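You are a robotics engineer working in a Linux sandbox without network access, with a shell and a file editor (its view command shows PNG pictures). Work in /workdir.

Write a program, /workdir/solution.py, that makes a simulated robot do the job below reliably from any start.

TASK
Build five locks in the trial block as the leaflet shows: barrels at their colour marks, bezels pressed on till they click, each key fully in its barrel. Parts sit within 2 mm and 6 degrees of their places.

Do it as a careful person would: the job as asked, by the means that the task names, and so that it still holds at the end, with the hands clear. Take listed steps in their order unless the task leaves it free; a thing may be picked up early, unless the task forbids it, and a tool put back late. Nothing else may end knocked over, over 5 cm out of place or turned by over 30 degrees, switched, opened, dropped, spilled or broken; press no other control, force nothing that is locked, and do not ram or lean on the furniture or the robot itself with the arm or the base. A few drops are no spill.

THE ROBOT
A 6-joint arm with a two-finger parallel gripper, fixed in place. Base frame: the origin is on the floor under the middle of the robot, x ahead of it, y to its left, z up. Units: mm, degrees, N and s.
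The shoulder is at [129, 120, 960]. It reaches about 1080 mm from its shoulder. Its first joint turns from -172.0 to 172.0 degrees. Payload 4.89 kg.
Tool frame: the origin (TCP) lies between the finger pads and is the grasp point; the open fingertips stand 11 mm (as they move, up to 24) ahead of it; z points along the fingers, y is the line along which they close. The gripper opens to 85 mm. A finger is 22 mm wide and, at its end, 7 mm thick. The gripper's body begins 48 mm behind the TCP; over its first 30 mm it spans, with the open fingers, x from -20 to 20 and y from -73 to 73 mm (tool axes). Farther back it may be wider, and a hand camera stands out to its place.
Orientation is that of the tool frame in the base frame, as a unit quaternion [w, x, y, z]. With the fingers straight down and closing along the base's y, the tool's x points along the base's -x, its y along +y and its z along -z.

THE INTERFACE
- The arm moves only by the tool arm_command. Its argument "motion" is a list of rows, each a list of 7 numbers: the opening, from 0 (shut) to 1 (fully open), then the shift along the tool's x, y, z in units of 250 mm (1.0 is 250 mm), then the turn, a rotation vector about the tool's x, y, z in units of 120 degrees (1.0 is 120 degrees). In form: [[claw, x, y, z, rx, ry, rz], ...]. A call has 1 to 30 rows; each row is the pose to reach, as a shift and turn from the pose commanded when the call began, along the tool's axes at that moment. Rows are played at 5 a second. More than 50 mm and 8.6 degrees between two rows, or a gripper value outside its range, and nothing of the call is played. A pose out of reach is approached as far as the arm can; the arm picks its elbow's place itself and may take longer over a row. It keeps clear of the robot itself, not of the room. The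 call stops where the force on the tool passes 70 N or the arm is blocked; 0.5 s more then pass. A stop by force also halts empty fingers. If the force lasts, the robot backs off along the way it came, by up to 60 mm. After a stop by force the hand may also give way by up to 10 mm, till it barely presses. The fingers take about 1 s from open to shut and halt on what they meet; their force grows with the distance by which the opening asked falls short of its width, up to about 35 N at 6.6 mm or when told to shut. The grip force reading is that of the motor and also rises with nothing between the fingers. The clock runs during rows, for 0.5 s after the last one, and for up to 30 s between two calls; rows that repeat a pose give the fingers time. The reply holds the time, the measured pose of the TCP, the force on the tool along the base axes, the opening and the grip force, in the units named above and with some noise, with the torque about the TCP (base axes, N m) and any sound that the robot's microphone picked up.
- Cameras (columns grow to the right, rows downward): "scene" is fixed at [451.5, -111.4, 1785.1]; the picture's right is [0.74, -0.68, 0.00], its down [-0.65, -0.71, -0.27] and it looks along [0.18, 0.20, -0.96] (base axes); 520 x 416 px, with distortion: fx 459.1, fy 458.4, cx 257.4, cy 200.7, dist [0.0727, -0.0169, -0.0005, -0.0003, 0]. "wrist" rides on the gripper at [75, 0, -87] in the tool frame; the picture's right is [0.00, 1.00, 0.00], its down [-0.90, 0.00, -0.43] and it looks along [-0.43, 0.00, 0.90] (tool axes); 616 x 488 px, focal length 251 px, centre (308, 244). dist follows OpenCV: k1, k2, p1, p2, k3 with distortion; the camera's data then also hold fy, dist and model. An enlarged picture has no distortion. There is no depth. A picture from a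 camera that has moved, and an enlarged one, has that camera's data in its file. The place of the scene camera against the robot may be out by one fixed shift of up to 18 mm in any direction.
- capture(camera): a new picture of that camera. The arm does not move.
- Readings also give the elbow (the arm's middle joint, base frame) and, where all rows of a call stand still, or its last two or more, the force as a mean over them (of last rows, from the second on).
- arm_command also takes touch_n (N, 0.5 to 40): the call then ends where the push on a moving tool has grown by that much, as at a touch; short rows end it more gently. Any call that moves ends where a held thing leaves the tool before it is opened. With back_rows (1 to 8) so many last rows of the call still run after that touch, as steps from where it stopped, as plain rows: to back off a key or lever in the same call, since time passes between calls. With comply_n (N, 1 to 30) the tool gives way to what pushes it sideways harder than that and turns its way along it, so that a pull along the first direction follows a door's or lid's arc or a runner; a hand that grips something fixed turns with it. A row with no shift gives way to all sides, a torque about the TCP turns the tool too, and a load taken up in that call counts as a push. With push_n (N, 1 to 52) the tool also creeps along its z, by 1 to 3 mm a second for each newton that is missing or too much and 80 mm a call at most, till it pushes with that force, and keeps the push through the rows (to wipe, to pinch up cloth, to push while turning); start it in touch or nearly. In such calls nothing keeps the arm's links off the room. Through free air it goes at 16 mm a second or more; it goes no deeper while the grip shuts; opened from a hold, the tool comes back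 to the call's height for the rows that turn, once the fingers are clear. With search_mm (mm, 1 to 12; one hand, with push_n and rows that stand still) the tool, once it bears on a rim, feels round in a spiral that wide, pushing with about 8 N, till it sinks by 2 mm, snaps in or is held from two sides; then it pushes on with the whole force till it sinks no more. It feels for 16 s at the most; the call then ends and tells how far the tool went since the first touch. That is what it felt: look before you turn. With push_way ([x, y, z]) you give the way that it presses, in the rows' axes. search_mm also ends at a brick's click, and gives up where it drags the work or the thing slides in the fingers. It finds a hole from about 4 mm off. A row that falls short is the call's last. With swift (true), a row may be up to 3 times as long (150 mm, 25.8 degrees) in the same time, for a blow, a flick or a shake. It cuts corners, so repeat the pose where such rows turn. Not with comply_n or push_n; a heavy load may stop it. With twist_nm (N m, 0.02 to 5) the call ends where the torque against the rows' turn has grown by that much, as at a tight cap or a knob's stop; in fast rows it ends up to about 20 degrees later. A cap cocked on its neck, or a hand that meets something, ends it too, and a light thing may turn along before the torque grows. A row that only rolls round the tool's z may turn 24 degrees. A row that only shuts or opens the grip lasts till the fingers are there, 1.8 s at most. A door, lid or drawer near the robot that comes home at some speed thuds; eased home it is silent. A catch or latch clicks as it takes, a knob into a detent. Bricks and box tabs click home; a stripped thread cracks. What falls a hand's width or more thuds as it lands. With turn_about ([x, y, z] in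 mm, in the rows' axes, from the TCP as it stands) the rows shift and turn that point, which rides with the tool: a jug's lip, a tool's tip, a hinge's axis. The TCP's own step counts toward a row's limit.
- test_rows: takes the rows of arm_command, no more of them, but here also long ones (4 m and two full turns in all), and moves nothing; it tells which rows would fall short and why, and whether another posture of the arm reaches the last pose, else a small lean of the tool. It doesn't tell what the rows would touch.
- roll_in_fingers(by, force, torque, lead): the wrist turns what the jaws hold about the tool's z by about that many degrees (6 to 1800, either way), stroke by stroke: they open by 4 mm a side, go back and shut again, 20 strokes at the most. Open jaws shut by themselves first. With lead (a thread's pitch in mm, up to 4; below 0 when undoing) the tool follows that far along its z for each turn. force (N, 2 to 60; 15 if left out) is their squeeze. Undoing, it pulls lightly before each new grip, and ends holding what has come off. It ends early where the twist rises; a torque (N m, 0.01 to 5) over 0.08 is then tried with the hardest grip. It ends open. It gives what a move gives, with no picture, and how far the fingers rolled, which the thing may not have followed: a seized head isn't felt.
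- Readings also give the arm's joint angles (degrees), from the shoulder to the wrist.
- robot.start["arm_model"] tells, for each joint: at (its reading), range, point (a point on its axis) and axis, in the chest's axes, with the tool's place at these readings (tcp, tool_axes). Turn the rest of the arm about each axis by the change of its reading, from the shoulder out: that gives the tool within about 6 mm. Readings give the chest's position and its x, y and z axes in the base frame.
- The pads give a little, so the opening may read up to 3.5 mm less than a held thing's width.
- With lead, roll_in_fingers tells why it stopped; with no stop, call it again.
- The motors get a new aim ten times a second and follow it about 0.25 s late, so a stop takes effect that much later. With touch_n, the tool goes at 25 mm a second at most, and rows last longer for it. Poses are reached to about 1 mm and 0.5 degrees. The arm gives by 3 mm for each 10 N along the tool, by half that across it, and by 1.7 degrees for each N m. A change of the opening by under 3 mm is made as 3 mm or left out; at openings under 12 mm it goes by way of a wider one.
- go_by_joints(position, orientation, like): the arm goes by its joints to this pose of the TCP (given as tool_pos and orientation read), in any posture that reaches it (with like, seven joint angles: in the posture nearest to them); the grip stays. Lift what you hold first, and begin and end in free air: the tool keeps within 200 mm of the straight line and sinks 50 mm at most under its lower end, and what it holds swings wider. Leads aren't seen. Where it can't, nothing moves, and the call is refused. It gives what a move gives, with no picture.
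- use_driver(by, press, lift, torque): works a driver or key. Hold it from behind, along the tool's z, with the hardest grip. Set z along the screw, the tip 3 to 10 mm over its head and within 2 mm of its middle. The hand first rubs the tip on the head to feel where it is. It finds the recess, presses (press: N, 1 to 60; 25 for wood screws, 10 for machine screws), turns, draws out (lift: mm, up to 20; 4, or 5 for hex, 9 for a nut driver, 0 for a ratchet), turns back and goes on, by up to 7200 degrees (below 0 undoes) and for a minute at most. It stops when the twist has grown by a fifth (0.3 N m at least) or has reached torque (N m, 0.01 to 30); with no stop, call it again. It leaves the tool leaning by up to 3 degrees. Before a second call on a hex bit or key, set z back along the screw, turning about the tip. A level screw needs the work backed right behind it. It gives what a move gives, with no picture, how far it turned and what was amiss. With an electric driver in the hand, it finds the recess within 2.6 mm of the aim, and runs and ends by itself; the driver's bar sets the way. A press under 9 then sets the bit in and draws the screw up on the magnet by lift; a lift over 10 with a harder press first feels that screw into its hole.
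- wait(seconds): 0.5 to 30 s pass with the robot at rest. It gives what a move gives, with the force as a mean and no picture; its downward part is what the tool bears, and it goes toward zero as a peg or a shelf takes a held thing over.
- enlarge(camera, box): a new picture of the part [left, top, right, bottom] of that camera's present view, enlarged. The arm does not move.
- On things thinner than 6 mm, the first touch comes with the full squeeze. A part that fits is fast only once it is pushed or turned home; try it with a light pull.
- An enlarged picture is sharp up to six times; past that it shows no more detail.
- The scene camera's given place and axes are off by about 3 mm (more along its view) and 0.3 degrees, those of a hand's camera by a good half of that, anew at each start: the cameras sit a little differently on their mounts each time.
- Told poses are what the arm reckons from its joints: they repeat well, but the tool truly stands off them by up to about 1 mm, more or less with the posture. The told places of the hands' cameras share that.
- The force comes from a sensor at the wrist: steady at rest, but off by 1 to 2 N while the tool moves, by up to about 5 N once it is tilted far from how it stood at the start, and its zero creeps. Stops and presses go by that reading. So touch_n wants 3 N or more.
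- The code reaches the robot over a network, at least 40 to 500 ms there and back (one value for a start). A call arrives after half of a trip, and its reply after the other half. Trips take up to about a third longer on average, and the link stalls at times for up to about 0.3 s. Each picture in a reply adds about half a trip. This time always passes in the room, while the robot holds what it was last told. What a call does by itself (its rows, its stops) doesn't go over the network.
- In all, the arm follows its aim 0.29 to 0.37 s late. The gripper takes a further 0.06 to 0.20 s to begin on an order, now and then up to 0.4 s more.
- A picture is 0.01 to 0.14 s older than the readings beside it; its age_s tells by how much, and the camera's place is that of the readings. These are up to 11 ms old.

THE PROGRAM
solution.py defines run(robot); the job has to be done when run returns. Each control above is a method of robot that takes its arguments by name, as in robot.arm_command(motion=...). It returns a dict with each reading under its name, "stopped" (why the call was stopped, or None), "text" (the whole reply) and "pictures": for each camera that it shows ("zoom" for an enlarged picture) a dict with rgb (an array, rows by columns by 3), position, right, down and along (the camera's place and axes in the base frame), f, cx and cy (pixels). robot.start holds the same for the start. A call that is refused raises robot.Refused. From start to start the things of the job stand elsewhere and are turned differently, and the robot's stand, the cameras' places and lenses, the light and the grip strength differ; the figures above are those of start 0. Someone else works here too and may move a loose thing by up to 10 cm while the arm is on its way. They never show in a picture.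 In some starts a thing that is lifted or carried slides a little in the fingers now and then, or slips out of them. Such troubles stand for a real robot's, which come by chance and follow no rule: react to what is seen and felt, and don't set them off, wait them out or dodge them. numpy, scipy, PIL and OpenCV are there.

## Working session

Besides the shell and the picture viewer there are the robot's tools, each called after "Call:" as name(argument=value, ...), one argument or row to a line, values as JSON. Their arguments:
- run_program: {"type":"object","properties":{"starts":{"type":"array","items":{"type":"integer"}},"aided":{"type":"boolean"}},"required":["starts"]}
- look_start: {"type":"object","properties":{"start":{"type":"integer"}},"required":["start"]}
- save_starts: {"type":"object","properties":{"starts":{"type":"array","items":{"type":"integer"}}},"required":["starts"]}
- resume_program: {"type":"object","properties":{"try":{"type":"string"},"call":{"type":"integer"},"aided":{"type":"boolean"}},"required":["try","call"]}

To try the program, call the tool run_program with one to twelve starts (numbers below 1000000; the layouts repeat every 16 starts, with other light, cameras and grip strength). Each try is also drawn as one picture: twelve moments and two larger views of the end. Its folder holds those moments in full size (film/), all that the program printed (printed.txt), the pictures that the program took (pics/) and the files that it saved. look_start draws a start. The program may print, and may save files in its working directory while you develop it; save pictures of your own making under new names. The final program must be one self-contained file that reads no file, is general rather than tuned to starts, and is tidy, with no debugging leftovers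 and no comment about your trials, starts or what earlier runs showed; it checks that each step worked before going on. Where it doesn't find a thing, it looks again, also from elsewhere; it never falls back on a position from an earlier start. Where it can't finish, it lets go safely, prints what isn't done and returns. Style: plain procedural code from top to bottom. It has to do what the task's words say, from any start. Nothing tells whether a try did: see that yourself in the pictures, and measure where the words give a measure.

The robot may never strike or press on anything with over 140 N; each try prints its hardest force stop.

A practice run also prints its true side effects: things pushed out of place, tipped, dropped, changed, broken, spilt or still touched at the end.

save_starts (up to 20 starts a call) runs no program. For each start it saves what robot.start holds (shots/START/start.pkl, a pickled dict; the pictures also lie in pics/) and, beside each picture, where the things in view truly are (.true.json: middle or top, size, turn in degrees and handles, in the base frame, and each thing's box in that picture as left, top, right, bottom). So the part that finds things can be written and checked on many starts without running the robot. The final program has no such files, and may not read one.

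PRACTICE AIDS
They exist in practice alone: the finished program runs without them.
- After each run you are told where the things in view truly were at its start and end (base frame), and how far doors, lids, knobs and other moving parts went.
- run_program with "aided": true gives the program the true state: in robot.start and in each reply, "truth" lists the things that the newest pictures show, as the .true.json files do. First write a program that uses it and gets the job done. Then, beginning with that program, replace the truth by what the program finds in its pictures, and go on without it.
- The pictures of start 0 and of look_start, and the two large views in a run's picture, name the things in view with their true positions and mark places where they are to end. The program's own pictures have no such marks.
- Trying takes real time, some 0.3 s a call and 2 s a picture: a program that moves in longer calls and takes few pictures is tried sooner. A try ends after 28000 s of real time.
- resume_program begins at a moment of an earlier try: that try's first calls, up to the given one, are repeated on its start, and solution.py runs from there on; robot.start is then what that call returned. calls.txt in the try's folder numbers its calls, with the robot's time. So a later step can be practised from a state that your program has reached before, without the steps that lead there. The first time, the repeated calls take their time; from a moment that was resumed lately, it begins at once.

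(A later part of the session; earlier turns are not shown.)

```bash
cd /workdir && cat src/c_motion.py src/d_marks.py
```

```text
# ---------------------------------------------------------------- moving and looking

def note(job, reply):
    w, x, y, z = reply["orientation"]
    job["tool"] = frame(Rotation.from_quat([x, y, z, w]).as_matrix(), reply["tool_pos"])
    job["reply"] = reply
    heard = " ".join(text for text in reply["text"].splitlines() if text.startswith("heard"))
    if job["sockets"] and ("snap" in heard or "click" in heard):
        tip = apply(job["tool"], fingertip(reply["opening"]) * Z)
        job["clicked"].add(int(np.argmin([np.linalg.norm(pose[:3, 3] - tip) for pose in job["sockets"]])))
    return reply


def between(a, b, share):
    return frame(turn(share * turn_of(b @ inverse(a)))[:3, :3] @ a[:3, :3],
                 a[:3, 3] + share * (b[:3, 3] - a[:3, 3]))


def straight(a, b, step=45.0, swing=8.0):
    """Poses for the rows that lead from a to b."""
    count = max(np.linalg.norm(b[:3, 3] - a[:3, 3]) / step,
                np.linalg.norm(turn_of(b @ inverse(a))) / swing, 1)
    count = int(np.ceil(count))
    return [between(a, b, (k + 1) / count) for k in range(count)]


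def rows_for(job, poses):
    steps = [inverse(job["aim"]) @ pose for pose in poses]
    return [[job["grip"] / FULL_OPENING, *map(float, s[:3, 3] / 250), *map(float, turn_of(s) / 120)]
            for s in steps]


def play(job, poses, **options):
    """Runs the tool through these poses and keeps track of the pose that is commanded."""
    while poses:
        poses = straight(job["aim"], poses[0], 48, 8.3)[:-1] + poses
        chunk, poses = poses[:30], poses[30:]
        reply = note(job, job["robot"].arm_command(motion=rows_for(job, chunk), **options))
        off = np.linalg.norm(job["tool"][:3, 3] - chunk[-1][:3, 3])
        free = np.linalg.norm(reply["ft_force"]) < 6
        share = 1 if reply["stopped"] or "push_n" in options or (free and off > 1.1) else 0.25 * free
        job["aim"] = between(chunk[-1], job["tool"], share)
        if reply["stopped"] and job["held"] and "touch_n" not in options:
            note(job, job["robot"].wait(seconds=0.7))
        if job["held"] and job["reply"]["opening"] < job["held"]["width"] - 5:
            held, job["held"] = job["held"], None
            raise Mishap(f"a {held['form']['name']} slipped out of the fingers", (job["tool"] @ held["pose"])[:3, 3])
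        if reply["stopped"]:
            break
    return reply


def move(job, target, step=45.0, **options):
    return play(job, straight(job["aim"], target, step), **options)


def set_grip(job, opening):
    job["grip"] = float(np.clip(opening, 0, FULL_OPENING))
    return play(job, [job["aim"]] * 2)["opening"]


def posture(job, tool):
    """For a pose of the tool: how far the arm is stretched, its last joint's angle, its wrist's joints."""
    wrist = apply(tool, (0, 0, -WRIST_TO_TCP))
    out = wrist - job["base"]
    bearing = heading(out) - np.degrees(np.arcsin(WRIST_ASIDE / max(np.hypot(*out[:2]), WRIST_ASIDE)))
    across = turn(bearing * Z)[:3, 1]
    link = unit(np.cross(tool[:3, 2], across))
    first = wrist - WRIST_LINK * link - WRIST_ASIDE * across
    roll = np.degrees(np.arctan2(link @ tool[:3, 1], -link @ tool[:3, 0]))
    return np.linalg.norm(first - job["base"]) / ARM_LENGTH, roll, np.array([wrist, wrist - WRIST_LINK * link, first])


def things(job, but=()):
    """All that is known to stand on the table, as (shape, pose)."""
    parts = [(p["form"], p["pose"]) for p in job["parts"] if not any(p is other for other in but)]
    return [job["leaflet"], *job["fixtures"], *((SOCKET, pose) for pose in job["sockets"]), *parts]


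def gap(job, points, obstacles, enough=10.0):
    """The least distance of some points from the table and the obstacles, up to `enough`."""
    least = min(enough, points[:, 2].min() - job["block"][2, 3])
    for form, pose in obstacles:
        near = points[np.abs(points - pose[:3, 3]).max(1) < 60 + enough] if form["name"] else points
        if len(near):
            least = min(least, distance(form, pose, near).min())
    return least


def arm_fits(job, tool, obstacles, slack=0.0):
    stretch, roll, joints = posture(job, tool)
    return (0.4 < stretch < 0.98 + 0.01 * slack and abs(roll) < 165 + 5 * slack
            and gap(job, joints, obstacles, 70) > 62 - 3 * slack)


def moving_points(job):
    """Points on the hand and on what it holds, in the tool frame."""
    held = job["held"]
    if held is None:
        return hand_points(job["grip"])
    return np.vstack([hand_points(held["width"]), apply(held["pose"], held["form"]["hull"])])


def raised(job, tool, height):
    """The tool straight above this pose, with nothing of it lower than `height` over the table."""
    return shift(max(job["block"][2, 3] + height - apply(tool, moving_points(job))[:, 2].min(), 0) * Z) @ tool


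def swept(job, a, b, step):
    """Poses for the rows from a to b, such that the last joint turns evenly, within its range."""
    swing = np.cross(a[:3, 2], b[:3, 2])
    swing = unit(swing) * angle(a[:3, 2], b[:3, 2])
    rolls = posture(job, a)[1], posture(job, b)[1]
    for count in itertools.count(1):
        poses = [a]
        for share in np.arange(1, count + 1) / count:
            pose = frame(turn(share * swing)[:3, :3] @ a[:3, :3], between(a, b, share)[:3, 3])
            poses.append(pose @ turn((np.interp(share, (0, 1), rolls) - posture(job, pose)[1]) * Z))
        if all(len(straight(p, q, step)) == 1 for p, q in zip(poses, poses[1:])):
            return poses[1:]


def travel(job, target):
    """Goes up, across what stands in between (round the leaflet, if need be) and down to the target."""
    obstacles, points, ahead = things(job), moving_points(job), job["block"][:3, 0]
    step = 25.0 if job["held"] else 45.0
    for detour, height in itertools.product((False, True), (46, 60, 80, 100, 125, 150)):
        ends = [raised(job, pose, height) for pose in (job["aim"], target)]
        fronts = [shift(-detour * max((p[:3, 3] - job["block"][:3, 3]) @ ahead + 60, 0) * ahead) @ p for p in ends]
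        path = (straight(ends[0], fronts[0], step) * detour + swept(job, *fronts, step)
                + straight(fronts[1], ends[1], step) * detour)
        checks = [between(a, b, share) for a, b in zip(ends[:1] + path, path) for share in (0.5, 1)]
        if all(gap(job, apply(pose, points), obstacles, 15) > 14 for pose in checks):
            break
    up, down = (straight(a, b, step) + [b] if np.linalg.norm(a - b) > 0.1 else [] for a, b in
                ((job["aim"], ends[0]), (ends[1], target)))
    reply = play(job, up + path + path[-1:] * bool(down) + down[:-1])
    if reply["stopped"] or np.linalg.norm(job["tool"][:3, 3] - target[:3, 3]) > 8:
        raise Mishap("the arm did not get where it was sent", job["tool"][:3, 3])


def viewpoint(job, point, away, least_lean=0, side=None):
    """A pose of the tool from which the camera sees the point, as steeply as the arm and the room allow.

    The hand leans to the given side, else toward the robot.
    """
    sides = (-job["block"][:3, 0], job["base"] - point) if side is None else (side,)
    upright, obstacles = hand_down((0, 0, 0)) @ shift(-CAMERA_AT - away * SIGHT), things(job)
    for lean, way in itertools.product(range(least_lean, 60, 5), sides):
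        tool = shift(point) @ turn(lean * unit(np.cross(Z, way))) @ upright
        if (arm_fits(job, tool, obstacles)
                and gap(job, apply(tool, hand_points(job["grip"])), obstacles, 30) > 25):
            return tool
    return None


def wrist_view(job, picture):
    """A wrist picture, placed by the tool's reading and the camera's measured mount."""
    view = view_of(picture)
    view["tool"] = frame(view["axes"].T @ CAMERA_AXES, job["tool"][:3, 3])
    view["at"] = apply(view["tool"], job["camera_at"])
    view["hiders"] = [(fingers(job["reply"]["opening"]), view["tool"])]
    return view


def look(job, point, width):
    """An enlarged wrist picture round a point, about `width` mm across."""
    whole = job["robot"].start["pictures"]["wrist"]
    size = np.array(whole["rgb"].shape[1::-1])
    camera = dict(at=apply(job["tool"], job["camera_at"]), axes=CAMERA_AXES @ job["tool"][:3, :3].T,
                  f=whole["f"], centre=size / 2)
    half = size / 2 * np.clip(width / mm_per_pixel(camera, point) / size[0], 1 / 6, 0.9)
    middle = np.clip(project(camera, point), half, size - half)
    reply = job["robot"].enlarge(camera="wrist", box=[float(v) for v in (*middle - half, *middle + half)])
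    return wrist_view(job, reply["pictures"]["zoom"])


def views_from(job, point, away, width, leans=(0,), side=None):
    """Pictures of a point, taken with the hand at several leans."""
    job["grip"], views = max(job["grip"], 50.0), []
    for lean in leans:
        tool = viewpoint(job, point, away, lean, side)
        if tool is not None:
            travel(job, tool)
            views.append(look(job, point, width))
    return views


def measure_camera_mount(job):
    """Finds where the wrist camera truly sits, from the fingers in its picture."""
    form = fingers(set_grip(job, 40))
    view = look(job, apply(job["tool"], (11, 0, 0)), 75)
    view["hiders"] = []
    offsets = lattice(span(6, 0.4), span(6, 0.4), span(9, 0.5))
    best = offsets[match([view], form, view["tool"], offsets, grain=0.4).argmax()]
    seen = fit([view], form, shift(best) @ view["tool"], (0.6, 0.4, 0.3, 0.2), SHIFT_ONLY)
    if match([view], form, seen)[0] < 0.4:
        raise Trouble("the fingers are not seen in the wrist camera")
    job["camera_at"] = job["camera_at"] - apply(inverse(view["tool"]), seen[:3, 3])


# ---------------------------------------------------------------- the block

def hue_and_strength(rgb):
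    """Hue in degrees, saturation (0 to 1) and value of an image."""
    return np.moveaxis(cv2.cvtColor(rgb.astype(np.float32), cv2.COLOR_RGB2HSV), -1, 0)


def colour_patches(view, colour):
    """Middles and areas of solid patches of this colour that lie on a dark ground."""
    hue, strength, value = hue_and_strength(view["rgb"])
    coloured = (np.abs(wrapped(hue - HUES[colour])) < 17) & (strength > 0.42)
    patches = []
    for darkest in (60, 140):
        _, labels, stats, middles = cv2.connectedComponentsWithStats(np.uint8(coloured & (value > darkest)))
        for k in np.flatnonzero(stats[1:, 4] > 25) + 1:
            patch = np.uint8(labels == k)
            rim = cv2.dilate(patch, np.ones((7, 7))) > cv2.dilate(patch, np.ones((3, 3)))
            sides = np.array(cv2.minAreaRect(np.argwhere(patch).astype(np.float32))[1]) + 1
            known = any(np.linalg.norm(middles[k] - middle) < 2 for middle, _ in patches)
            if (not known and stats[k, 4] > 0.68 * sides.prod()
                    and np.median(value[rim]) < 0.7 * np.median(value[patch > 0])):
                patches.append((middles[k], stats[k, 4]))
    return sorted(patches, key=lambda p: -p[1])[:9]


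def find_marks(view):
    """The block's rough frame (middle socket, on the table, x away from the robot) and its colours."""
    patches = [colour_patches(view, colour) for colour in HUES]
    best = None
    for row in itertools.product(*patches):
        areas = np.array([area for _, area in row])
        pixels = np.array([middle for middle, _ in row])
        spots = on_level(view, pixels, view["at"][2] - 1)[:, :2]
        way = np.linalg.svd(spots - spots.mean(0))[2][0]
        way *= np.sign(way[1])
        along = (spots - spots.mean(0)) @ way
        slots = np.round((along - along.min()) / max(np.diff(np.sort(along)).min(), 1e-6))
        if areas.max() > 2.5 * areas.min() or slots.max() > 4 or len(set(slots)) < 4:
            continue
        pitch, first = np.polyfit(slots, along, 1)
        stray = spots - spots.mean(0) - np.outer(first + pitch * slots, way)
        if np.abs(stray).max() < 0.12 * pitch and (best is None or pitch > best[0]):
            best = pitch, pixels, slots, np.append(way, 0)
    if best is None:
        return None
    pitch, pixels, slots, way = best
    spots = on_level(view, pixels, view["at"][2] - PITCH / pitch)
    first = (spots - PITCH * np.outer(slots, way)).mean(0)
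    free = np.array([k for k in range(int(slots.max()) - 4, 5) if k not in slots])
    shown = sample(view["rgb"], project(view, first + PITCH * np.outer(free, way))[None])[0]
    slots = np.append(slots, free[shown.min(1).argmax()])
    ahead = np.cross(way, Z)
    middle = first + PITCH * (slots.min() + 2) * way + MARK_AHEAD * ahead - PLATE_TOP * Z
    return frame(np.column_stack([ahead, way, Z]), middle), [COLOURS[k] for k in np.argsort(slots)]
```

```bash
cd /workdir && cat src/e_search.py src/f_setup.py
```

```text
# ---------------------------------------------------------------- the trays and the ground

MAP_X, MAP_Y = np.arange(-420, 300, 2.0), np.arange(-720, 720, 2.0)   # in the block's frame


def top_view(job, views, height, images):
    """The mean of the views' images, place by place, on a level over the table."""
    spots = apply(job["block"], lattice(MAP_X, MAP_Y, [height])).reshape(len(MAP_X), len(MAP_Y), 3)
    total, count = np.zeros(spots.shape[:2]), np.zeros(spots.shape[:2])
    for view, image in zip(views, images):
        pixels = project(view, spots)
        total += in_picture(view, pixels) * sample(np.float32(image), pixels)[..., 0]
        count += in_picture(view, pixels)
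    return np.where(count > 0, total / np.maximum(count, 1), np.nan)


def best_patches(job, levels, inner, outer, yaws, count):
    """Poses at which a box on the map stands out most from its rim, as (contrast, pose)."""
    spots, contrasts, best = lattice(span(300, 2), span(300, 2), [0]), [], []
    for yaw in yaws:
        within, near = ((np.abs(spots @ turn(yaw * Z)[:3, :3] - middle) <= half).all(1) for middle, half in (inner, outer))
        kernel = within / within.sum() - (near & ~within) / (near & ~within).sum()
        contrasts.append(cv2.filter2D(np.float32(np.nan_to_num(levels)), -1, np.float32(kernel).reshape(301, 301),
                                      borderType=cv2.BORDER_CONSTANT))
    contrasts = np.array(contrasts)
    for _ in range(count):
        k, i, j = np.unravel_index(contrasts.argmax(), contrasts.shape)
        best.append((contrasts.max(), job["block"] @ shift((MAP_X[i], MAP_Y[j], 0)) @ turn(yaws[k] * Z)))
        contrasts[:, max(i - 50, 0):i + 50, max(j - 50, 0):j + 50] = 0
    return best


def find_leaflet(job, view):
    """The leaflet's pose, from its light lower edge behind the block."""
    light = top_view(job, [view], 0, [np.log(view["rgb"][..., 0] + 20.0)])
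    light[MAP_X < 28] = np.nan
    light = np.clip(light - np.nanmedian(light[MAP_X < 150]), 0, 0.6)
    contrast, pose = best_patches(job, light, box(0, 40, -215, 215, -1, 1), box(-16, 40, -245, 245, -1, 1),
                                  span(45, 3), 1)[0]
    return pose @ shift(-4 * X) @ LEAFLET_LEAN if contrast > 0.08 else None


def find_trays(job, views):
    """The two wooden trays, as (shape, pose)."""
    warmth = top_view(job, views, 8, [np.log((v["rgb"][..., 0] + 5.0) / (v["rgb"][..., 2] + 5.0)) for v in views])
    warmth = np.clip(warmth - np.nanpercentile(warmth, 20), 0, 0.6)
    trays = []
    for _, rough in best_patches(job, warmth, box(-60, 60, -125, 125, -1, 1), box(-74, 74, -139, 139, -1, 1),
                                 span(90, 3), 2):
        near = views_of(views, rough[:3, 3], margin=-150)
        rough = fit(near, stepped([TRAY_FLOOR]), rough, (6, 5, 4, 3, 2, 1.5), (20, 20, 0.3, 0.01, 0.01, 9))
        options = [(form, rough @ turn(yaw * Z)) for form in (HOLED_TRAY, KEY_TRAY) for yaw in (0, 180)]
        scores = [match(near, form, pose, grain=0.7)[0] * len(form["edges"]) ** 0.5 for form, pose in options]
        form, pose = options[int(np.argmax(scores))]
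        if match(near, form, pose, grain=0.7)[0] > 0.3:
            trays.append((form, pose))
    return trays


def ground_map(job):
    """Heights of the fixtures and the built-in parts over the table, a little shrunk at their edges."""
    spots = apply(job["block"], lattice(MAP_X, MAP_Y, [0]))
    heights = np.zeros(len(spots))
    for form, pose in job["fixtures"]:
        x, y, _ = apply(inverse(pose), spots).T
        for middle, half in form["boxes"]:
            within = (np.abs(x - middle[0]) < half[0] - 2) & (np.abs(y - middle[1]) < half[1] - 2)
            heights[within] = np.maximum(heights[within], middle[2] + half[2])
        for hole_x, hole_y, r, _ in form["holes"]:
            heights[np.hypot(x - hole_x, y - hole_y) < r + 2.5] = 8
    fixed = [(13, pose) for pose in job["sockets"]]
    fixed += [(p["form"]["radius"] - 2, p["pose"]) for p in job["parts"] if p["place"] is not None and p["form"] is not KEY]
    for r, pose in fixed:
        within = np.hypot(*(spots - pose[:3, 3])[:, :2].T) < r
        heights[within] = np.maximum(heights[within], pose[2, 3] - job["block"][2, 3])
    return heights.reshape(len(MAP_X), len(MAP_Y))


def map_cell(job, points):
    x, y, _ = np.moveaxis(apply(inverse(job["block"]), points), -1, 0)
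    return (np.clip(np.round((x - MAP_X[0]) / 2), 0, len(MAP_X) - 1).astype(int),
            np.clip(np.round((y - MAP_Y[0]) / 2), 0, len(MAP_Y) - 1).astype(int))


def resting(job, form, pose, offsets):
    """The offsets, raised so that the shape rests on the ground, and whether it would stay so."""
    points = apply(pose, form["hull"])
    over = points[:, 2] - job["block"][2, 3] - job["ground"][map_cell(job, points + offsets[:, None])]
    touching = over < over.min(1, keepdims=True) + 2
    lever = (points - middle_of(form, pose)) @ unit(pose[:3, 2] * (1, 1, 0))
    steady = (touching & (lever > -1)).any(1) & (touching & (lever < 1)).any(1)
    return offsets - np.outer(over.min(1), Z), steady


# ---------------------------------------------------------------- the loose parts

def views_of(views, point, margin=0):
    return [view for view in views if in_picture(view, project(view, point), margin)]


def middle_of(form, pose):
    return apply(pose, (0, 0, -form["length"] / 2))


def colour_of(views, form, pose, others=()):
    """The colour's name, "grey" for bare metal, or None for any other."""
    shown = [np.zeros((0, 3))]
    for view in views:
        facing = (unit(apply(inverse(pose), view["at"]) - form["skin"][:, :3]) * form["skin"][:, 6:9]).sum(1)
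        points, _ = seen_edges(view, dict(form, edges=form["skin"][facing > 0.5 * facing.max()]), pose, others)
        pixels = project(view, apply(pose, points))
        if in_picture(view, pixels).any():
            shown.append(sample(view["rgb"], pixels[in_picture(view, pixels)][None])[0])
    shown = np.vstack(shown)
    if not len(shown):
        return None
    hue, strength, value = hue_and_strength(np.median(shown, axis=0)[None, None]).ravel()
    if form in (HOUSING, BEZEL):
        return "grey" if strength < 0.55 else None
    if strength < 0.27:
        return "white" if value > 80 and np.percentile(shown.max(1), 20) > 0.6 * value else None
    name = min(HUES, key=lambda colour: abs(wrapped(hue - HUES[colour])))
    return None if name == "yellow" and hue < 39 and strength < 0.6 else name


def attitudes(form, odd):
    """The ways in which a part may be turned: upright, or (odd) leaning, lying and upside down."""
    if form is KEY:
        return [turn(yaw * Z) @ turn(tilt * X) @ turn(roll * Z) for yaw in range(0, 360, 12)
                for tilt, roll in ((88, 0), (72, 0), (106, 0), (88, 90), (95, 35), (95, -35))]
    if form is BEZEL:
        tilts, stride = (0, 15, 25, 36, 90, 160, 180) if odd else (0, 24), 18 if odd else 12
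    elif odd:
        tilts, stride = (0, 15, 30, 50, 70, 87, 105, 180), 12
    else:
        return [turn(yaw * Z) for yaw in (0, 45, 90, 135)]
    counts = [max(1, int(360 / stride * np.sin(np.radians(tilt)))) for tilt in tilts]
    return [turn(360 * k / count * Z) @ turn(tilt * Y) for tilt, count in zip(tilts, counts) for k in range(count)]


def unexplained_map(job, views, known):
    """Where on the table the pictures show crooked edges that belong to nothing known."""
    images = []
    for view in views:
        scale = np.linalg.norm(view["at"] - on_level(view, np.array(view["rgb"].shape[1::-1]) / 2,
                                                     job["block"][2, 3])) / view["f"]
        field = cv2.resize(edge_field(view, max(1, int(round(0.5 / scale))), 0), view["rgb"].shape[1::-1])
        covered = np.zeros(field.shape[:2], np.uint8)
        for form, pose in known:
            pixels = np.int32(project(view, apply(pose, form["edges"][:, :3])))
            if "holes" in form:
                feet = np.int32(project(view, apply(pose, form["edges"][:, :3] - 7 * Z)))
                cv2.polylines(covered, np.stack([pixels, feet], 1), False, 1, int(4.5 / scale))
            else:
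                cv2.fillConvexPoly(covered, cv2.convexHull(pixels), 1)
                cv2.polylines(covered, [cv2.convexHull(pixels)], True, 1, int(5 / scale))
        field[(covered > 0) | (np.linalg.norm(field, axis=2) < 0.45)] = 0
        amount = cv2.GaussianBlur(np.linalg.norm(field, axis=2), (0, 0), 6 / scale)
        images.append(amount - np.linalg.norm(cv2.GaussianBlur(field, (0, 0), 6 / scale), axis=2))
    return np.nan_to_num(top_view(job, views, 12, images))


def best_spin(views, form, pose, spins=np.arange(0, 180, 7.5), **options):
    """The pose turned about the part's own axis so that its grooves or slot match best."""
    if form not in (HOUSING, BARREL):
        return pose
    rows = form["edges"]
    marks = dict(form, edges=rows[(rows[:, 6:9] == rows[:, 9:12]).all(1)])
    options.setdefault("grain", 0.4)
    poses = [pose @ turn(spin * Z) for spin in spins]
    return max(poses, key=lambda p: match(views, marks, p, **options)[0])


def seen_through(views, form, pose, others):
    """How well the pictures show those edges of other things that a part at this pose would hide."""
    total, count = 0.0, 0
    for view, (other, place) in itertools.product(views, others):
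        points = apply(place, other["edges"][:, :3])
        near = np.linalg.norm(points - pose[:3, 3], axis=1) < 70
        rays = points[near, None] + SIGHT_STEPS[:, None] * unit(view["at"] - points[near])[:, None]
        hidden = dict(other, edges=other["edges"][near][(distance(form, pose, rays) < -0.5).any(1)])
        share = len(seen_edges(view, hidden, place, others)[0])
        total, count = total + share * match([view], hidden, place, others=others)[0], count + share
    return total / max(count, 40 * len(views))


def refined(job, views, form, pose, leeway, but=()):
    """A part that is roughly at this pose, fitted to the views: its form, pose, colour and score."""
    others = [thing for thing in things(job, but)[1:] if distance(*thing, middle_of(form, pose)) < 45]
    fine = min(mm_per_pixel(view, pose[:3, 3]) for view in views) < 0.3
    start = pose
    pose = best_spin(views, form, fit(views, form, pose, (2, 1.5, 1.2), leeway, others), others=others)
    pose = fit(views, form, pose, (1.2, 0.9, 0.7, 0.5, 0.35)[:5 if fine else 3], leeway, others,
               frame(pose[:3, :3], start[:3, 3]))
    score = match(views, form, pose, grain=0.3 if fine else 0.5, least=min(len(views) - 0.2, 1.3), others=others)[0]
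    colour = colour_of(views, form, pose, others)
    if score > 0.25:
        behind = [thing for thing in others if thing[0] is not HOLED_TRAY]
        score *= np.interp(seen_through(views, form, pose, behind), (0.35, 0.65), (1, 0.3))
    return dict(form=form, pose=pose, colour=colour, score=score * (1 if colour else 0.5), place=None)


def located(job, views, form, poses, offsets, leeway, but=()):
    """The part that fits best near these poses, each shifted by the offsets."""
    others = things(job, but)[1:]
    scores = np.array([match(views, form, pose, offsets, grain=0.45, others=others, most=250) for pose in poses])
    k, n = np.unravel_index(scores.argmax(), scores.shape)
    return refined(job, views, form, shift(offsets[n]) @ poses[k], leeway, but)


def wiggled(job, views, part):
    """A part that leans on something, fitted anew from the attitudes round its own."""
    middle = shift(middle_of(part["form"], part["pose"]))
    poses = [middle @ turn(by) @ inverse(middle) @ part["pose"] for by in lattice(*[span(22, 11)] * 3)]
    return located(job, views, part["form"], poses, lattice(span(4, 1), span(4, 1), span(4, 2)), (2, 2, 2, 6, 6, 6))


def best_of(parts):
    return max(filter(None, parts), key=lambda part: part["score"], default=None)


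def explain(job, views, point, forms, odd):
    """The part that fits best round a point on the table."""
    views = sorted(views_of(views, point, -20), key=lambda view: np.abs(
        project(view, point) - np.array(view["rgb"].shape[1::-1]) / 2).max())[:3]
    parts = []
    for form in forms if views else ():
        offsets, guesses = lattice(*[span(24 if form is KEY else 13.5, 1.5)] * 2, [0]), []
        for attitude in attitudes(form, odd):
            pose = shift(point) @ attitude @ shift(form["length"] / 2 * Z)
            rests, steady = resting(job, form, pose, offsets)
            scores = match(views, form, pose, rests, grain=0.6, blur=0.8, most=130, least=1.3) * (0.7 + 0.3 * steady)
            guesses.append((scores.max(), shift(rests[scores.argmax()]) @ pose))
        for _, pose in sorted(guesses, key=lambda guess: -guess[0])[:5 if odd else 2 if form is BEZEL else 1]:
            leeway = (3, 3, 1, 0.5, 0.5, 30) if pose[2, 2] > 0.999 else (3, 3, 1.5, 8, 8, 30)
            parts.append(refined(job, views, form, pose, leeway))
            parts[-1]["score"] *= 0.75 + 0.25 * resting(job, form, parts[-1]["pose"], np.zeros((1, 3)))[1][0]
    return best_of(part for part in parts if not any(overlap(part, other) for other in job["parts"]))


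def overlap(a, b):
    depth = distance(a["form"], a["pose"], apply(b["pose"], b["form"]["edges"][::4, :3])).min()
    return depth < -2.5 or np.linalg.norm(middle_of(a["form"], a["pose"]) - middle_of(b["form"], b["pose"])) < 11


def is_lacking(job, form, colour):
    known = [part["colour"] for part in job["parts"] if part["form"] is form]
    return known.count(colour) < (5 if colour == "grey" else 1)


def lacking(job):
    """The forms of which not all five are known."""
    return [form for form in PARTS
            if any(is_lacking(job, form, colour) for colour in (COLOURS if form in (BARREL, KEY) else ["grey"]))]


def forget(job, part):
    job["parts"] = [p for p in job["parts"] if p is not part]


def search(job, views):
    """Adds the parts that the views show to the known ones: first the upright, then any others."""
    for odd, least in ((False, 0.2), (True, 0.2), (False, 0.08), (True, 0.08)):
        busy = unexplained_map(job, views, things(job)) if lacking(job) else np.zeros((1, 1))
        while busy.max() > least and lacking(job):
            i, j = np.unravel_index(busy.argmax(), busy.shape)
            point = apply(job["block"], (MAP_X[i], MAP_Y[j], 12))
            part = explain(job, views, point, lacking(job) if odd else PARTS[:3], odd)
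            doubtful = (any(np.linalg.norm((point - spot)[:2]) < 20 for spot in job["ghosts"])
                        or part and not is_lacking(job, part["form"], part["colour"]))
            if part and part["colour"] and part["score"] > (0.5 if doubtful else 0.3 if odd else 0.45):
                job["parts"].append(part)
                i, j = map_cell(job, apply(part["pose"], part["form"]["edges"][::5, :3]))
                busy[max(i.min() - 4, 0):i.max() + 5, max(j.min() - 4, 0):j.max() + 5] = 0
            i, j = map_cell(job, point)
            busy[max(i - 8, 0):i + 9, max(j - 8, 0):j + 9] = 0


# ---------------------------------------------------------------- getting to know the table

def begin(robot):
    """The state of the job: the robot, and what is known of the table."""
    start = robot.start
    job = dict(robot=robot, grip=FULL_OPENING, camera_at=CAMERA_AT, fixtures=[], sockets=[], parts=[], held=None,
               ghosts=[], missed=[], clicked=set(), surveys=0, base=np.add(start["chest position"], start["arm_model"]["point"][0]))
    note(job, start)
    job["aim"] = job["tool"]
    return job


def whole_view(job):
    return wrist_view(job, job["robot"].capture(camera="wrist")["pictures"]["wrist"])


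def find_block(job):
    """Finds the block roughly, and the leaflet behind it."""
    found = find_marks(view_of(job["robot"].start["pictures"]["scene"]))
    for side in (0, -250, 250):
        if found is None:
            move(job, hand_down(job["base"] + (520, side, 150)))
            scene = job["robot"].capture(camera="scene")["pictures"]["scene"]
            found = find_marks(whole_view(job)) or find_marks(view_of(scene))
    if found is None:
        raise Trouble("the block is not seen")
    job["block"] = found[0]
    job["leaflet"] = LEAFLET, job["block"] @ shift(40 * X) @ LEAFLET_LEAN
    for away, lean in ((380, 10), (340, 20), (420, 15)):
        tool = viewpoint(job, job["block"][:3, 3], away, lean)
        if tool is not None:
            travel(job, tool)
        view = whole_view(job)
        found = find_marks(view)
        if found is not None:
            break
    else:
        raise Trouble("the colour marks are not seen from close by")
    job["block"], job["colours"] = found
    leaflet = find_leaflet(job, view)
    job["leaflet"] = LEAFLET, job["block"] @ shift(40 * X) @ LEAFLET_LEAN if leaflet is None else leaflet


def measure_block(job):
    """Fits the sockets at both ends of the block."""
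    job["grip"], ends = FULL_OPENING, []
    for y in (-2 * PITCH, 2 * PITCH):
        pose = job["block"] @ shift((0, y, SOCKET_TOP))
        views = views_from(job, pose[:3, 3], 175, 75)
        offsets = lattice(span(14, 0.7), span(14, 0.7), span(10, 5))
        pose = shift(offsets[match(views, SOCKET, pose, offsets, grain=0.5, most=200).argmax()]) @ pose
        pose = fit(views, SOCKET, pose, (1, 0.6, 0.4, 0.3, 0.2, 0.2), SHIFT_ONLY)
        if match(views, SOCKET, pose)[0] < 0.35:
            raise Trouble("the sockets are not where the marks show them")
        ends.append(pose[:3, 3])
    job["block"] = shift(np.mean(ends, axis=0) - SOCKET_TOP * Z) @ turn((heading(ends[1] - ends[0]) - 90) * Z)
    job["sockets"] = [job["block"] @ shift((0, y, SOCKET_TOP)) for y in span(2 * PITCH, PITCH)]
    job["fixtures"] = [(PLATE, job["block"])]


def survey_views(job, rows, columns):
    """Pictures of the table, on a grid of places in the block's frame."""
    job["grip"], views = FULL_OPENING, []
    for k, x in enumerate(rows):
        for y in columns[::(-1) ** k]:
            point = apply(job["block"], (x, y, 0))
            if distance(*job["leaflet"], point + 30 * Z) > 0:
                views += views_from(job, point, 275, 320)
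    return views


def find_racked_keys(job, views):
    """Looks closely at each slot of the key tray that is in the views and not known to hold a key."""
    for (tray, pose), y in itertools.product(job["fixtures"], span(100, 50)):
        slot = dict(form=KEY, pose=pose @ shift((KEY_ROW[0], y, KEY_ROW[1])) @ turn(90 * Z))
        if (tray is KEY_TRAY and KEY in lacking(job) and views_of(views, slot["pose"][:3, 3], margin=-200)
                and not any(overlap(slot, part) for part in job["parts"])):
            close = views_from(job, slot["pose"][:3, 3], 200, 120, (20,))
            offsets = lattice(span(4, 0.5), span(4, 0.5), [0])
            key = located(job, close, KEY, [slot["pose"]], offsets, (1, 1, 0.5, 2, 2, 2)) if close else None
            if key and key["colour"] and key["score"] > 0.3:
                job["parts"].append(key)


def update_parts(job, views):
    """Drops the loose parts that the views no longer show, and adds those that are new in them."""
    for part in job["parts"]:
        form, pose = part["form"], part["pose"]
        near = views_of(views, middle_of(form, pose), margin=25)
        if near and part["place"] is None and not (form is KEY and is_upright(pose)):
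            offsets = lattice(span(1.5, 0.5), span(1.5, 0.5), [0])
            seen = located(job, near, form, [pose], offsets, (1.5, 1.5, 0.5, 1, 1, 5), [part])
            if seen["score"] < (0.35 if is_upright(pose) else 0.25) or seen["colour"] != part["colour"]:
                forget(job, part)
    job["ground"] = ground_map(job)
    search(job, views)


def survey(job):
    """Looks over the whole table, each time from other places, and lists the trays and loose parts anew."""
    x, y = ((0, 0), (-35, 50), (35, -50))[job["surveys"] % 3]
    job["surveys"] += 1
    views = survey_views(job, x + np.array([-195, -50, 95]), y + span(450, 150))
    job["fixtures"] = [(PLATE, job["block"]), *find_trays(job, views)]
    find_racked_keys(job, views)
    update_parts(job, views)


def look_around(job, point):
    """Looks anew at the table round a point."""
    x, y, _ = apply(inverse(job["block"]), point)
    views = survey_views(job, np.clip(x, -140, 40) + np.array([-70, 70]), y + span(100, 100))
    find_racked_keys(job, views)
    update_parts(job, views)
```

```bash
cd /workdir && cat src/g_handle.py
```

```text
# ---------------------------------------------------------------- planning a grasp

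PAD_OFFSETS = (0, -5, 5, -8.5, 8.5)     # how far from the pads' middle a part may be gripped
LAY_SHORT = 4.5                         # how far over the table a lying part may be let go


def seat(job, form, place):
    """The pose of a part that is home."""
    return job["sockets"][place] @ shift(form["seat"] * Z) @ turn(90 * Z)


def is_upright(pose):
    return pose[2, 2] > 0.995


def awkwardness(tools):
    """Grows with the tool's lean and with its turn away from the robot."""
    lean = np.degrees(np.arccos(np.clip(-tools[..., 2, 2], -1, 1))) / 20
    return lean + lean ** 2 + (np.degrees(np.arctan2(tools[..., 0, 1], tools[..., 1, 1])) / 90) ** 2


def near_things(job, point, but=()):
    return [thing for thing in things(job, but) if distance(*thing, point) < 65]


def fingers_fit(job, tool, width, spare, obstacles, slack=0.0):
    """Whether the fingers are clear of the obstacles, both shut on a part and open by `spare` more."""
    points = np.vstack([hand_points(width), hand_points(width + spare)])
    return gap(job, apply(tool, points[points[:, 2] >= -35]), obstacles, 1) > 0.9 - 0.4 * slack


def body_fits(job, tool, obstacles, slack=0.0):
    """Whether the gripper's body and the arm can come down to this pose."""
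    points = hand_points(40)
    return (arm_fits(job, tool, obstacles, slack) and arm_fits(job, shift(70 * Z) @ tool, [], slack)
            and gap(job, apply(tool, points[points[:, 2] < -35]), obstacles, 8) > 6 - 2 * slack)


def release_heights(job, tool, width, most, obstacles, slack=0.0):
    """How far short of its goal a part may be let go for the fingers to stay clear, the least first."""
    return (short for short in (0, 1.5, 3, 4.5, 6, 9, 12, 15, 18)
            if short <= most and fingers_fit(job, shift(short * Z) @ tool, width, 7, obstacles, slack))


def closing_turns(part, how):
    """Turns of the part's frame that bring its y onto a line along which to close, with their costs."""
    form, pose = part["form"], part["pose"]
    if how["lengthwise"]:
        return [(3, turn(90 * X)), (3, turn(-90 * X))]
    if form is KEY or abs(pose[2, 2]) > 0.995:
        corners = [(4, turn((spin + 22.5) * Z)) for spin in form["flats"] if form is HOUSING]
        return [(0, turn(spin * Z)) for spin in form["flats"]] + corners
    return [(0, turn((heading(pose[2, :3]) + spin + back) * Z)) for spin in span(24, 12) for back in (0, 180)]


def grasps(job, part, grips):
    """The ways to come at a part from above, the handiest first, as (cost, grip, the hand at its hold)."""
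    options = []
    for rank, how in enumerate(grips):
        for (cost, closing), tilt in itertools.product(closing_turns(part, how), how["tilts"]):
            hand = shift(-how["hold"] * Z) @ closing @ turn((180 + tilt) * Y)
            tool = part["pose"] @ hand
            if tool[2, 2] < -0.55 and abs(tool[2, 1]) < 0.45:
                misses = sum(np.linalg.norm(miss[:3, 3] - tool[:3, 3]) < 30 and angle(miss[:3, 1], tool[:3, 1]) < 20
                             and angle(miss[:3, 2], tool[:3, 2]) < 12 for miss in job["missed"])
                options.append((cost + awkwardness(tool) + 10 * abs(tool[2, 1]) + 3 * rank + 4 * misses, how, hand))
    return sorted(options, key=lambda option: option[0])


def plan(job, part, goals, grips, early=0.0):
    """The best way to take a part to one of the goals, or None. It may be let go `early` mm short."""
    everything, goals, best = things(job, [part]), np.array(goals), dict(cost=np.inf)
    here, there = (near_things(job, pose[:3, 3], [part]) for pose in (part["pose"], goals[0]))
    for cost, how, hand in grasps(job, part, grips):
        width, ends = how["width"], goals @ hand
        costs = cost + 1.3 * awkwardness(ends) + 10 * np.abs(ends[:, 2, 1])
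        costs[(ends[:, 2, 2] > -0.3) | (np.abs(ends[:, 2, 1]) > 0.1)] = np.inf
        reach = hand @ shift(-fingertip(width) * Z)
        if costs.min() >= best["cost"] or not body_fits(job, part["pose"] @ reach, everything):
            continue
        k = next((k for k in np.argsort(costs) if costs[k] < best["cost"]
                  and body_fits(job, shift(early / 2 * Z) @ goals[k] @ reach, everything)), None)
        for (rank, sink), side in itertools.product(enumerate(how["sinks"]), () if k is None else PAD_OFFSETS):
            total, grasp = costs[k] + 1.5 * rank + abs(side) / 4, reach @ shift((side, 0, sink))
            tool = part["pose"] @ grasp
            if total > best["cost"] or not fingers_fit(job, tool, width, 5, here):
                continue
            short = next(release_heights(job, goals[k] @ grasp, width, early, there), np.inf)
            spare = next(spare for spare in (15, 11, 8, 5) if fingers_fit(job, tool, width, spare, here))
            total += (15 - spare) / 3 + short / 6
            if (total < best["cost"] and body_fits(job, tool, everything, slack=0.5)
                    and body_fits(job, shift(max(short, early / 2) * Z) @ goals[k] @ grasp, everything, slack=0.5)):
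                best = dict(cost=total, grasp=grasp, width=width, spare=max(spare - 3, 5), goal=goals[k], goals=goals)
    return best if "grasp" in best else None


def free_spots(job):
    """Places on the table with the most room round them."""
    spots = apply(job["block"], lattice(np.arange(-200, 60, 20), span(400, 20), [0]))
    clear = np.min([distance(form, pose, spots + 4 * Z) for form, pose in things(job)], axis=0)
    merit = np.minimum(clear, 80) - 0.1 * np.abs(np.linalg.norm((spots - job["base"])[:, :2], axis=1) - 680)
    for _ in range(3):
        best = spots[merit.argmax()]
        merit[np.linalg.norm(spots - best, axis=1) < 100] = -np.inf
        yield best


def laid(form, spot, tilt, yaw=0):
    """The poses in which a part may be set on a spot of the table, its top tilted from upright toward a yaw."""
    spins = (0, 180, 30, 150, 210, 330) if form is KEY else range(0, 360, 6)
    poses = [turn(yaw * Z) @ turn(tilt * Y) @ turn((90 + spin) * Z) @ shift(form["length"] / 2 * Z) for spin in spins]
    return [shift(spot - apply(pose, form["hull"])[:, 2].min() * Z) @ pose for pose in poses]


def seats(job, form, place):
    """The poses to which a part may be lowered in its place."""
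    return [shift(form["proud"] * Z) @ seat(job, form, place) @ turn(spin * Z)
            for spin in range(0, 360, 6 if form is BEZEL else 180)]


def way_home(job, part, place):
    """The best way to take a part straight to its place, or None."""
    form = part["form"]
    if form is HOUSING and part["pose"][2, 2] < 0.8:
        return None     # held aslant by its thin flange, it would jam in the socket
    return plan(job, part, seats(job, form, place), form["grips"][:1], form["guided"] - 1.6)


def way_upright(job, part, spots):
    """The best way to stand a part on one of these spots, or None."""
    form = part["form"]
    ways = (plan(job, part, laid(form, spot, 0), form["grips"][:2]) for spot in spots if form is not KEY)
    return next(filter(None, ways), None)


def way_lying(job, part, spots, place):
    """A way to lay a part on one of these spots, if possible so that it can be taken on from there."""
    form, any_way = part["form"], None
    for yaw, spot in itertools.product((90, -90, 45, -45, 135, -135, 180), spots):
        goals = laid(form, spot, 88, yaw)
        there = dict(part, pose=goals[0])
        onward = way_home(job, there, place) or way_upright(job, there, spots)
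        way = (onward or not any_way) and plan(job, part, goals, form["grips"], LAY_SHORT)
        if way and onward:
            return way
        any_way = any_way or way or None
    return any_way


# ---------------------------------------------------------------- taking and putting

def descend(job, target, force=4):
    """Goes down slowly to the target; tells whether a touch ended it early."""
    return bool(move(job, target, 2.5, touch_n=force)["stopped"])


def push(job, force, rows=5, **options):
    """Presses straight down with this force."""
    play(job, [job["aim"]] * rows, push_n=force, push_way=[float(v) for v in -job["aim"][2, :3]], **options)


def close_on(job, tool, width):
    """Goes down round a part and shuts the fingers on it."""
    spare, above = job["grip"] - width, job["aim"]
    if move(job, shift(16 * Z) @ tool, touch_n=6)["stopped"] or descend(job, tool):
        if job["tool"][2, 3] > tool[2, 3] + 3:
            job["missed"].append(tool)
            move(job, above)
            raise Mishap("the fingers met something on their way down", tool[:3, 3])
        move(job, shift(1.1 * Z) @ job["tool"])
    opening = set_grip(job, 0)
    if not -4.5 < opening - width < 3.5:
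        job["missed"].append(tool)
        set_grip(job, max(opening, width) + spare)
        move(job, above)
        raise Mishap("the fingers did not close on the part", tool[:3, 3])


def pick(job, part, way, views):
    """Grips a part, after a last look at it."""
    form, middle = part["form"], middle_of(part["form"], part["pose"])
    job["grip"] = way["width"] + way["spare"]
    travel(job, shift(45 * Z) @ part["pose"] @ way["grasp"])
    view = look(job, middle, 75)
    seen = refined(job, views + [view], form, part["pose"], (1, 1, 0.15, 0.3, 0.3, 5), [part])
    shown = match([view], form, seen["pose"], lattice(*[span(1, 0.25)] * 3), others=things(job, [part])[1:])
    if shown.max() < 0.22:
        forget(job, part)
        raise Mishap(f"a {form['name']} is no longer where it was", middle)
    hold = apply(way["grasp"], (0, 0, fingertip(way["width"])))
    tool = shift(apply(seen["pose"], hold) - apply(part["pose"], hold)) @ part["pose"] @ way["grasp"]
    close_on(job, tool, way["width"])
    landed = apply(inverse(job["tool"]), tool[:3, 3]) * (1, 0, 1)
    job["held"] = dict(part, pose=shift(landed) @ inverse(way["grasp"]), width=way["width"], stood=is_upright(part["pose"]))
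    forget(job, part)


def likeliest_hold(view, form, pose, pads):
    """The pose of a held part that matches best, if it may have slid between the pads and swung about them."""
    slides, guesses = lattice(span(10, 0.5), [0], span(10, 0.5)), []
    for tilt in span(30, 3):
        swung = pads @ turn(tilt * Y) @ inverse(pads) @ pose
        scores = match([view], form, swung, slides @ pads[:3, :3].T, grain=0.4, most=250)
        scores -= 0.01 * np.linalg.norm(slides, axis=1) + 0.003 * abs(tilt)
        guesses.append((scores.max(), shift(pads[:3, :3] @ slides[scores.argmax()]) @ swung))
    return max(guesses, key=lambda guess: guess[0])[1]


def measure_hold(job, view):
    """Finds how the held part sits in the fingers; tells whether it has moved there."""
    held, pads = job["held"], view["tool"] @ shift((fingertip(job["held"]["width"]) - 4) * Z)
    form, expected = held["form"], view["tool"] @ held["pose"]

    def fitted(pose, *leeway):
        both = np.kron(np.eye(2), pads[:3, :3])
        own_axis = np.r_[0, 0, 0, pose[:3, 2]] * (form is not KEY) * 10
        stiffness = both @ np.diag(1 / np.square(leeway)) @ both.T + np.outer(own_axis, own_axis)
        pose = fit([view], form, pose, (1.2, 0.9, 0.7, 0.5, 0.35, 0.25), stiffness)
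        return match([view], form, pose)[0], pose

    guess = likeliest_hold(view, form, expected, pads)
    top_shows = angle(guess[:3, 2], view["at"] - guess[:3, 3]) < 68
    if form in (HOUSING, BARREL) and top_shows and not held["stood"]:
        spins = heading(pads[:3, 1] @ guess[:3, :3]) - 90 - form["flats"]
        rolled = best_spin([view], form, guess, [spin for spin in wrapped(spins) if abs(spin) < 95])
        guess = likeliest_hold(view, form, expected @ inverse(guess) @ rolled, pads)
    score, pose = fitted(expected, 0.3, 0.4, 0.6, 0.7, 1.2, 1.5)
    moved_score, moved_pose = fitted(guess, 1.5, 0.4, 1.5, 1, 4, 2)
    moved = moved_score > max(score + 0.08, 0.3)
    if moved or score > 0.2:
        held["pose"] = inverse(view["tool"]) @ (moved_pose if moved else pose)
    return moved


def handiest(job, goals, early):
    """The goal to which the hand best brings what it holds, and how far short of it it must let go."""
    held, obstacles = job["held"], things(job)
    tools = np.array(goals) @ inverse(held["pose"])
    for k in np.argsort(awkwardness(tools) + 10 * np.abs(tools[:, 2, 1])):
        if tools[k][2, 2] < -0.25 and abs(tools[k][2, 1]) < 0.3:
            near = near_things(job, goals[k][:3, 3])
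            for short in release_heights(job, tools[k], held["width"], early, near, slack=1):
                if body_fits(job, shift(short * Z) @ tools[k], obstacles, slack=1):
                    return goals[k], short
    raise Mishap(f"a {held['form']['name']} sits too askew in the fingers")


def aim(job, goals, early, under=None):
    """Brings the held part over one of the goals and looks at it.

    Gives the goal, corrected by what is under it, and how far short of it the part must be let go.
    """
    held, form = job["held"], job["held"]["form"]
    for _ in range(4):
        goal, short = handiest(job, goals, early)
        hover = shift((form["travel"] + 20) * Z) @ goal
        travel(job, hover @ inverse(held["pose"]))
        view = look(job, middle_of(form, hover) - 8 * Z, 95)
        if not measure_hold(job, view):
            break
    else:
        raise Mishap(f"a {form['name']} does not stay put in the fingers")
    if under is not None:
        others = [(form, view["tool"] @ held["pose"]), *(t for t in things(job)[1:] if t[1] is not under[1])]
        seen = fit([view], *under, (1.2, 0.8, 0.5, 0.35, 0.25), (0.3, 0.3, 0.1, 0.01, 0.01, 3), others)
        if match([view], under[0], seen, others=others)[0] > 0.3:
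            goal = shift((seen[:3, 3] - under[1][:3, 3]) * (1, 1, 0)) @ goal
    return goal, short


PECKS = ([(0, 0), (-1, 0), (1, 0)], [(0, 0), (0, 1), (0, -1), (-2, 0), (2, 0)],
         [(0, 0), (-1, 1), (1, -1), (1, 1), (-1, -1), (-3, 0), (3, 0)])


def insert(job, place, under):
    """Lowers the held part into its place; where it meets the rim, it lifts and tries a little aside."""
    form = job["held"]["form"]
    clear, low_enough = shift((form["travel"] + 4.5) * Z), form["guided"]
    for pecks in PECKS:
        goal, short = aim(job, seats(job, form, place), form["guided"] - 1.6, under)
        tool = goal @ inverse(job["held"]["pose"])
        for aside in pecks:
            there = shift(np.array(aside) @ [np.cross(Z, tool[:3, 1]), tool[:3, 1]]) @ tool
            move(job, clear @ there, touch_n=6)
            descend(job, shift((short or -0.8) * Z) @ there)
            height = job["tool"][2, 3] - tool[2, 3]
            if form is BEZEL:   # it sinks so little that only the rim's own height tells
                low_enough = max(low_enough, min(height, 5) - 1.7)
            elif (short + 1.5 < height or form is KEY) and height < form["travel"] - 1.8:
                push(job, 15 if form is KEY else 7, rows=10)
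                push(job, 1, rows=3)
            if job["tool"][2, 3] - tool[2, 3] < low_enough:
                return
            move(job, clear @ there)
    raise Mishap(f"a {form['name']} does not go in")


def let_go(job):
    width, job["held"] = job["held"]["width"], None
    set_grip(job, width + 7)
    move(job, shift(40 * Z) @ job["aim"], 20)


def set_down(job, goals):
    """Puts the held part down gently at one of the goals."""
    held, form = job["held"], job["held"]["form"]
    goal, _ = aim(job, goals, LAY_SHORT)
    tool = goal @ inverse(held["pose"])
    move(job, shift((form["travel"] + 6) * Z) @ tool, touch_n=6)
    descend(job, shift(-5 * Z) @ tool)
    let_go(job)
    job["parts"].append(dict(form=form, pose=goal, colour=held["colour"], score=0.4, place=None))


def empty_hand(job):
    """Stands the held part on a free spot, or else lays it there, or else puts it down just as it is held."""
    form, spots = job["held"]["form"], list(free_spots(job))
    for tilt in (88,) if form is KEY else (0, 88):
        try:
            yaws = range(0, 360, 30) if tilt else [0]
            return set_down(job, [goal for spot in spots for yaw in yaws for goal in laid(form, spot, tilt, yaw)])
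        except Mishap:
            if job["held"] is None:
                raise
    held = job["held"]
    travel(job, raised(job, hand_down(spots[0]), 20))
    descend(job, shift(-25 * Z) @ job["aim"])
    point = (job["tool"] @ held["pose"])[:3, 3]
    let_go(job)
    raise Mishap(f"a {form['name']} had to be put down askew", point)


def press(job, part, place):
    """Presses a part home with the shut fingers, till it clicks."""
    top = part["pose"][:3, 3]
    outward = unit((top - job["base"]) * (1, 1, 0))
    tools = [shift(top) @ turn(lean * np.cross(outward, Z)) @ hand_down(fingertip(0) * Z) for lean in range(0, 30, 3)]
    tool = next((tool for tool in tools if arm_fits(job, tool, things(job))), tools[0])
    job["grip"] = 0.0
    travel(job, shift(22 * Z) @ tool)
    set_grip(job, 0)
    descend(job, shift(-2 * Z) @ tool)
    for force in (28, 42):
        if force == 28 or place not in job["clicked"]:
            push(job, force, rows=7)
    push(job, 1, rows=3)
    move(job, shift(30 * Z) @ tool, 15)
    job["grip"] = 50.0


def straighten(job, part, place):
    """Turns a housing or barrel in its place, without lifting it, till it lies along the block."""
    form, how = part["form"], part["form"]["grips"][0]
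    error = wrapped(heading(part["pose"][:3, 0]) - heading(job["block"][:3, 1]), 180)
    back = shift(part["pose"][:3, 3]) @ turn(-error * Z) @ shift(-part["pose"][:3, 3])
    depth = shift((how["hold"] + how["sinks"][0] - fingertip(how["width"])) * -Z)
    tools = [part["pose"] @ turn(spin * Z) @ depth @ turn(180 * Y) for spin in form["flats"]]
    tool = min(tools, key=lambda tool: awkwardness(tool) + awkwardness(back @ tool))
    job["grip"] = how["width"] + 4.5
    travel(job, shift(25 * Z) @ tool)
    close_on(job, tool, how["width"])
    play(job, straight(job["aim"], back @ job["aim"]) + [back @ job["aim"]])
    set_grip(job, how["width"] + 6)
    move(job, shift(30 * Z) @ job["aim"], 20)
```

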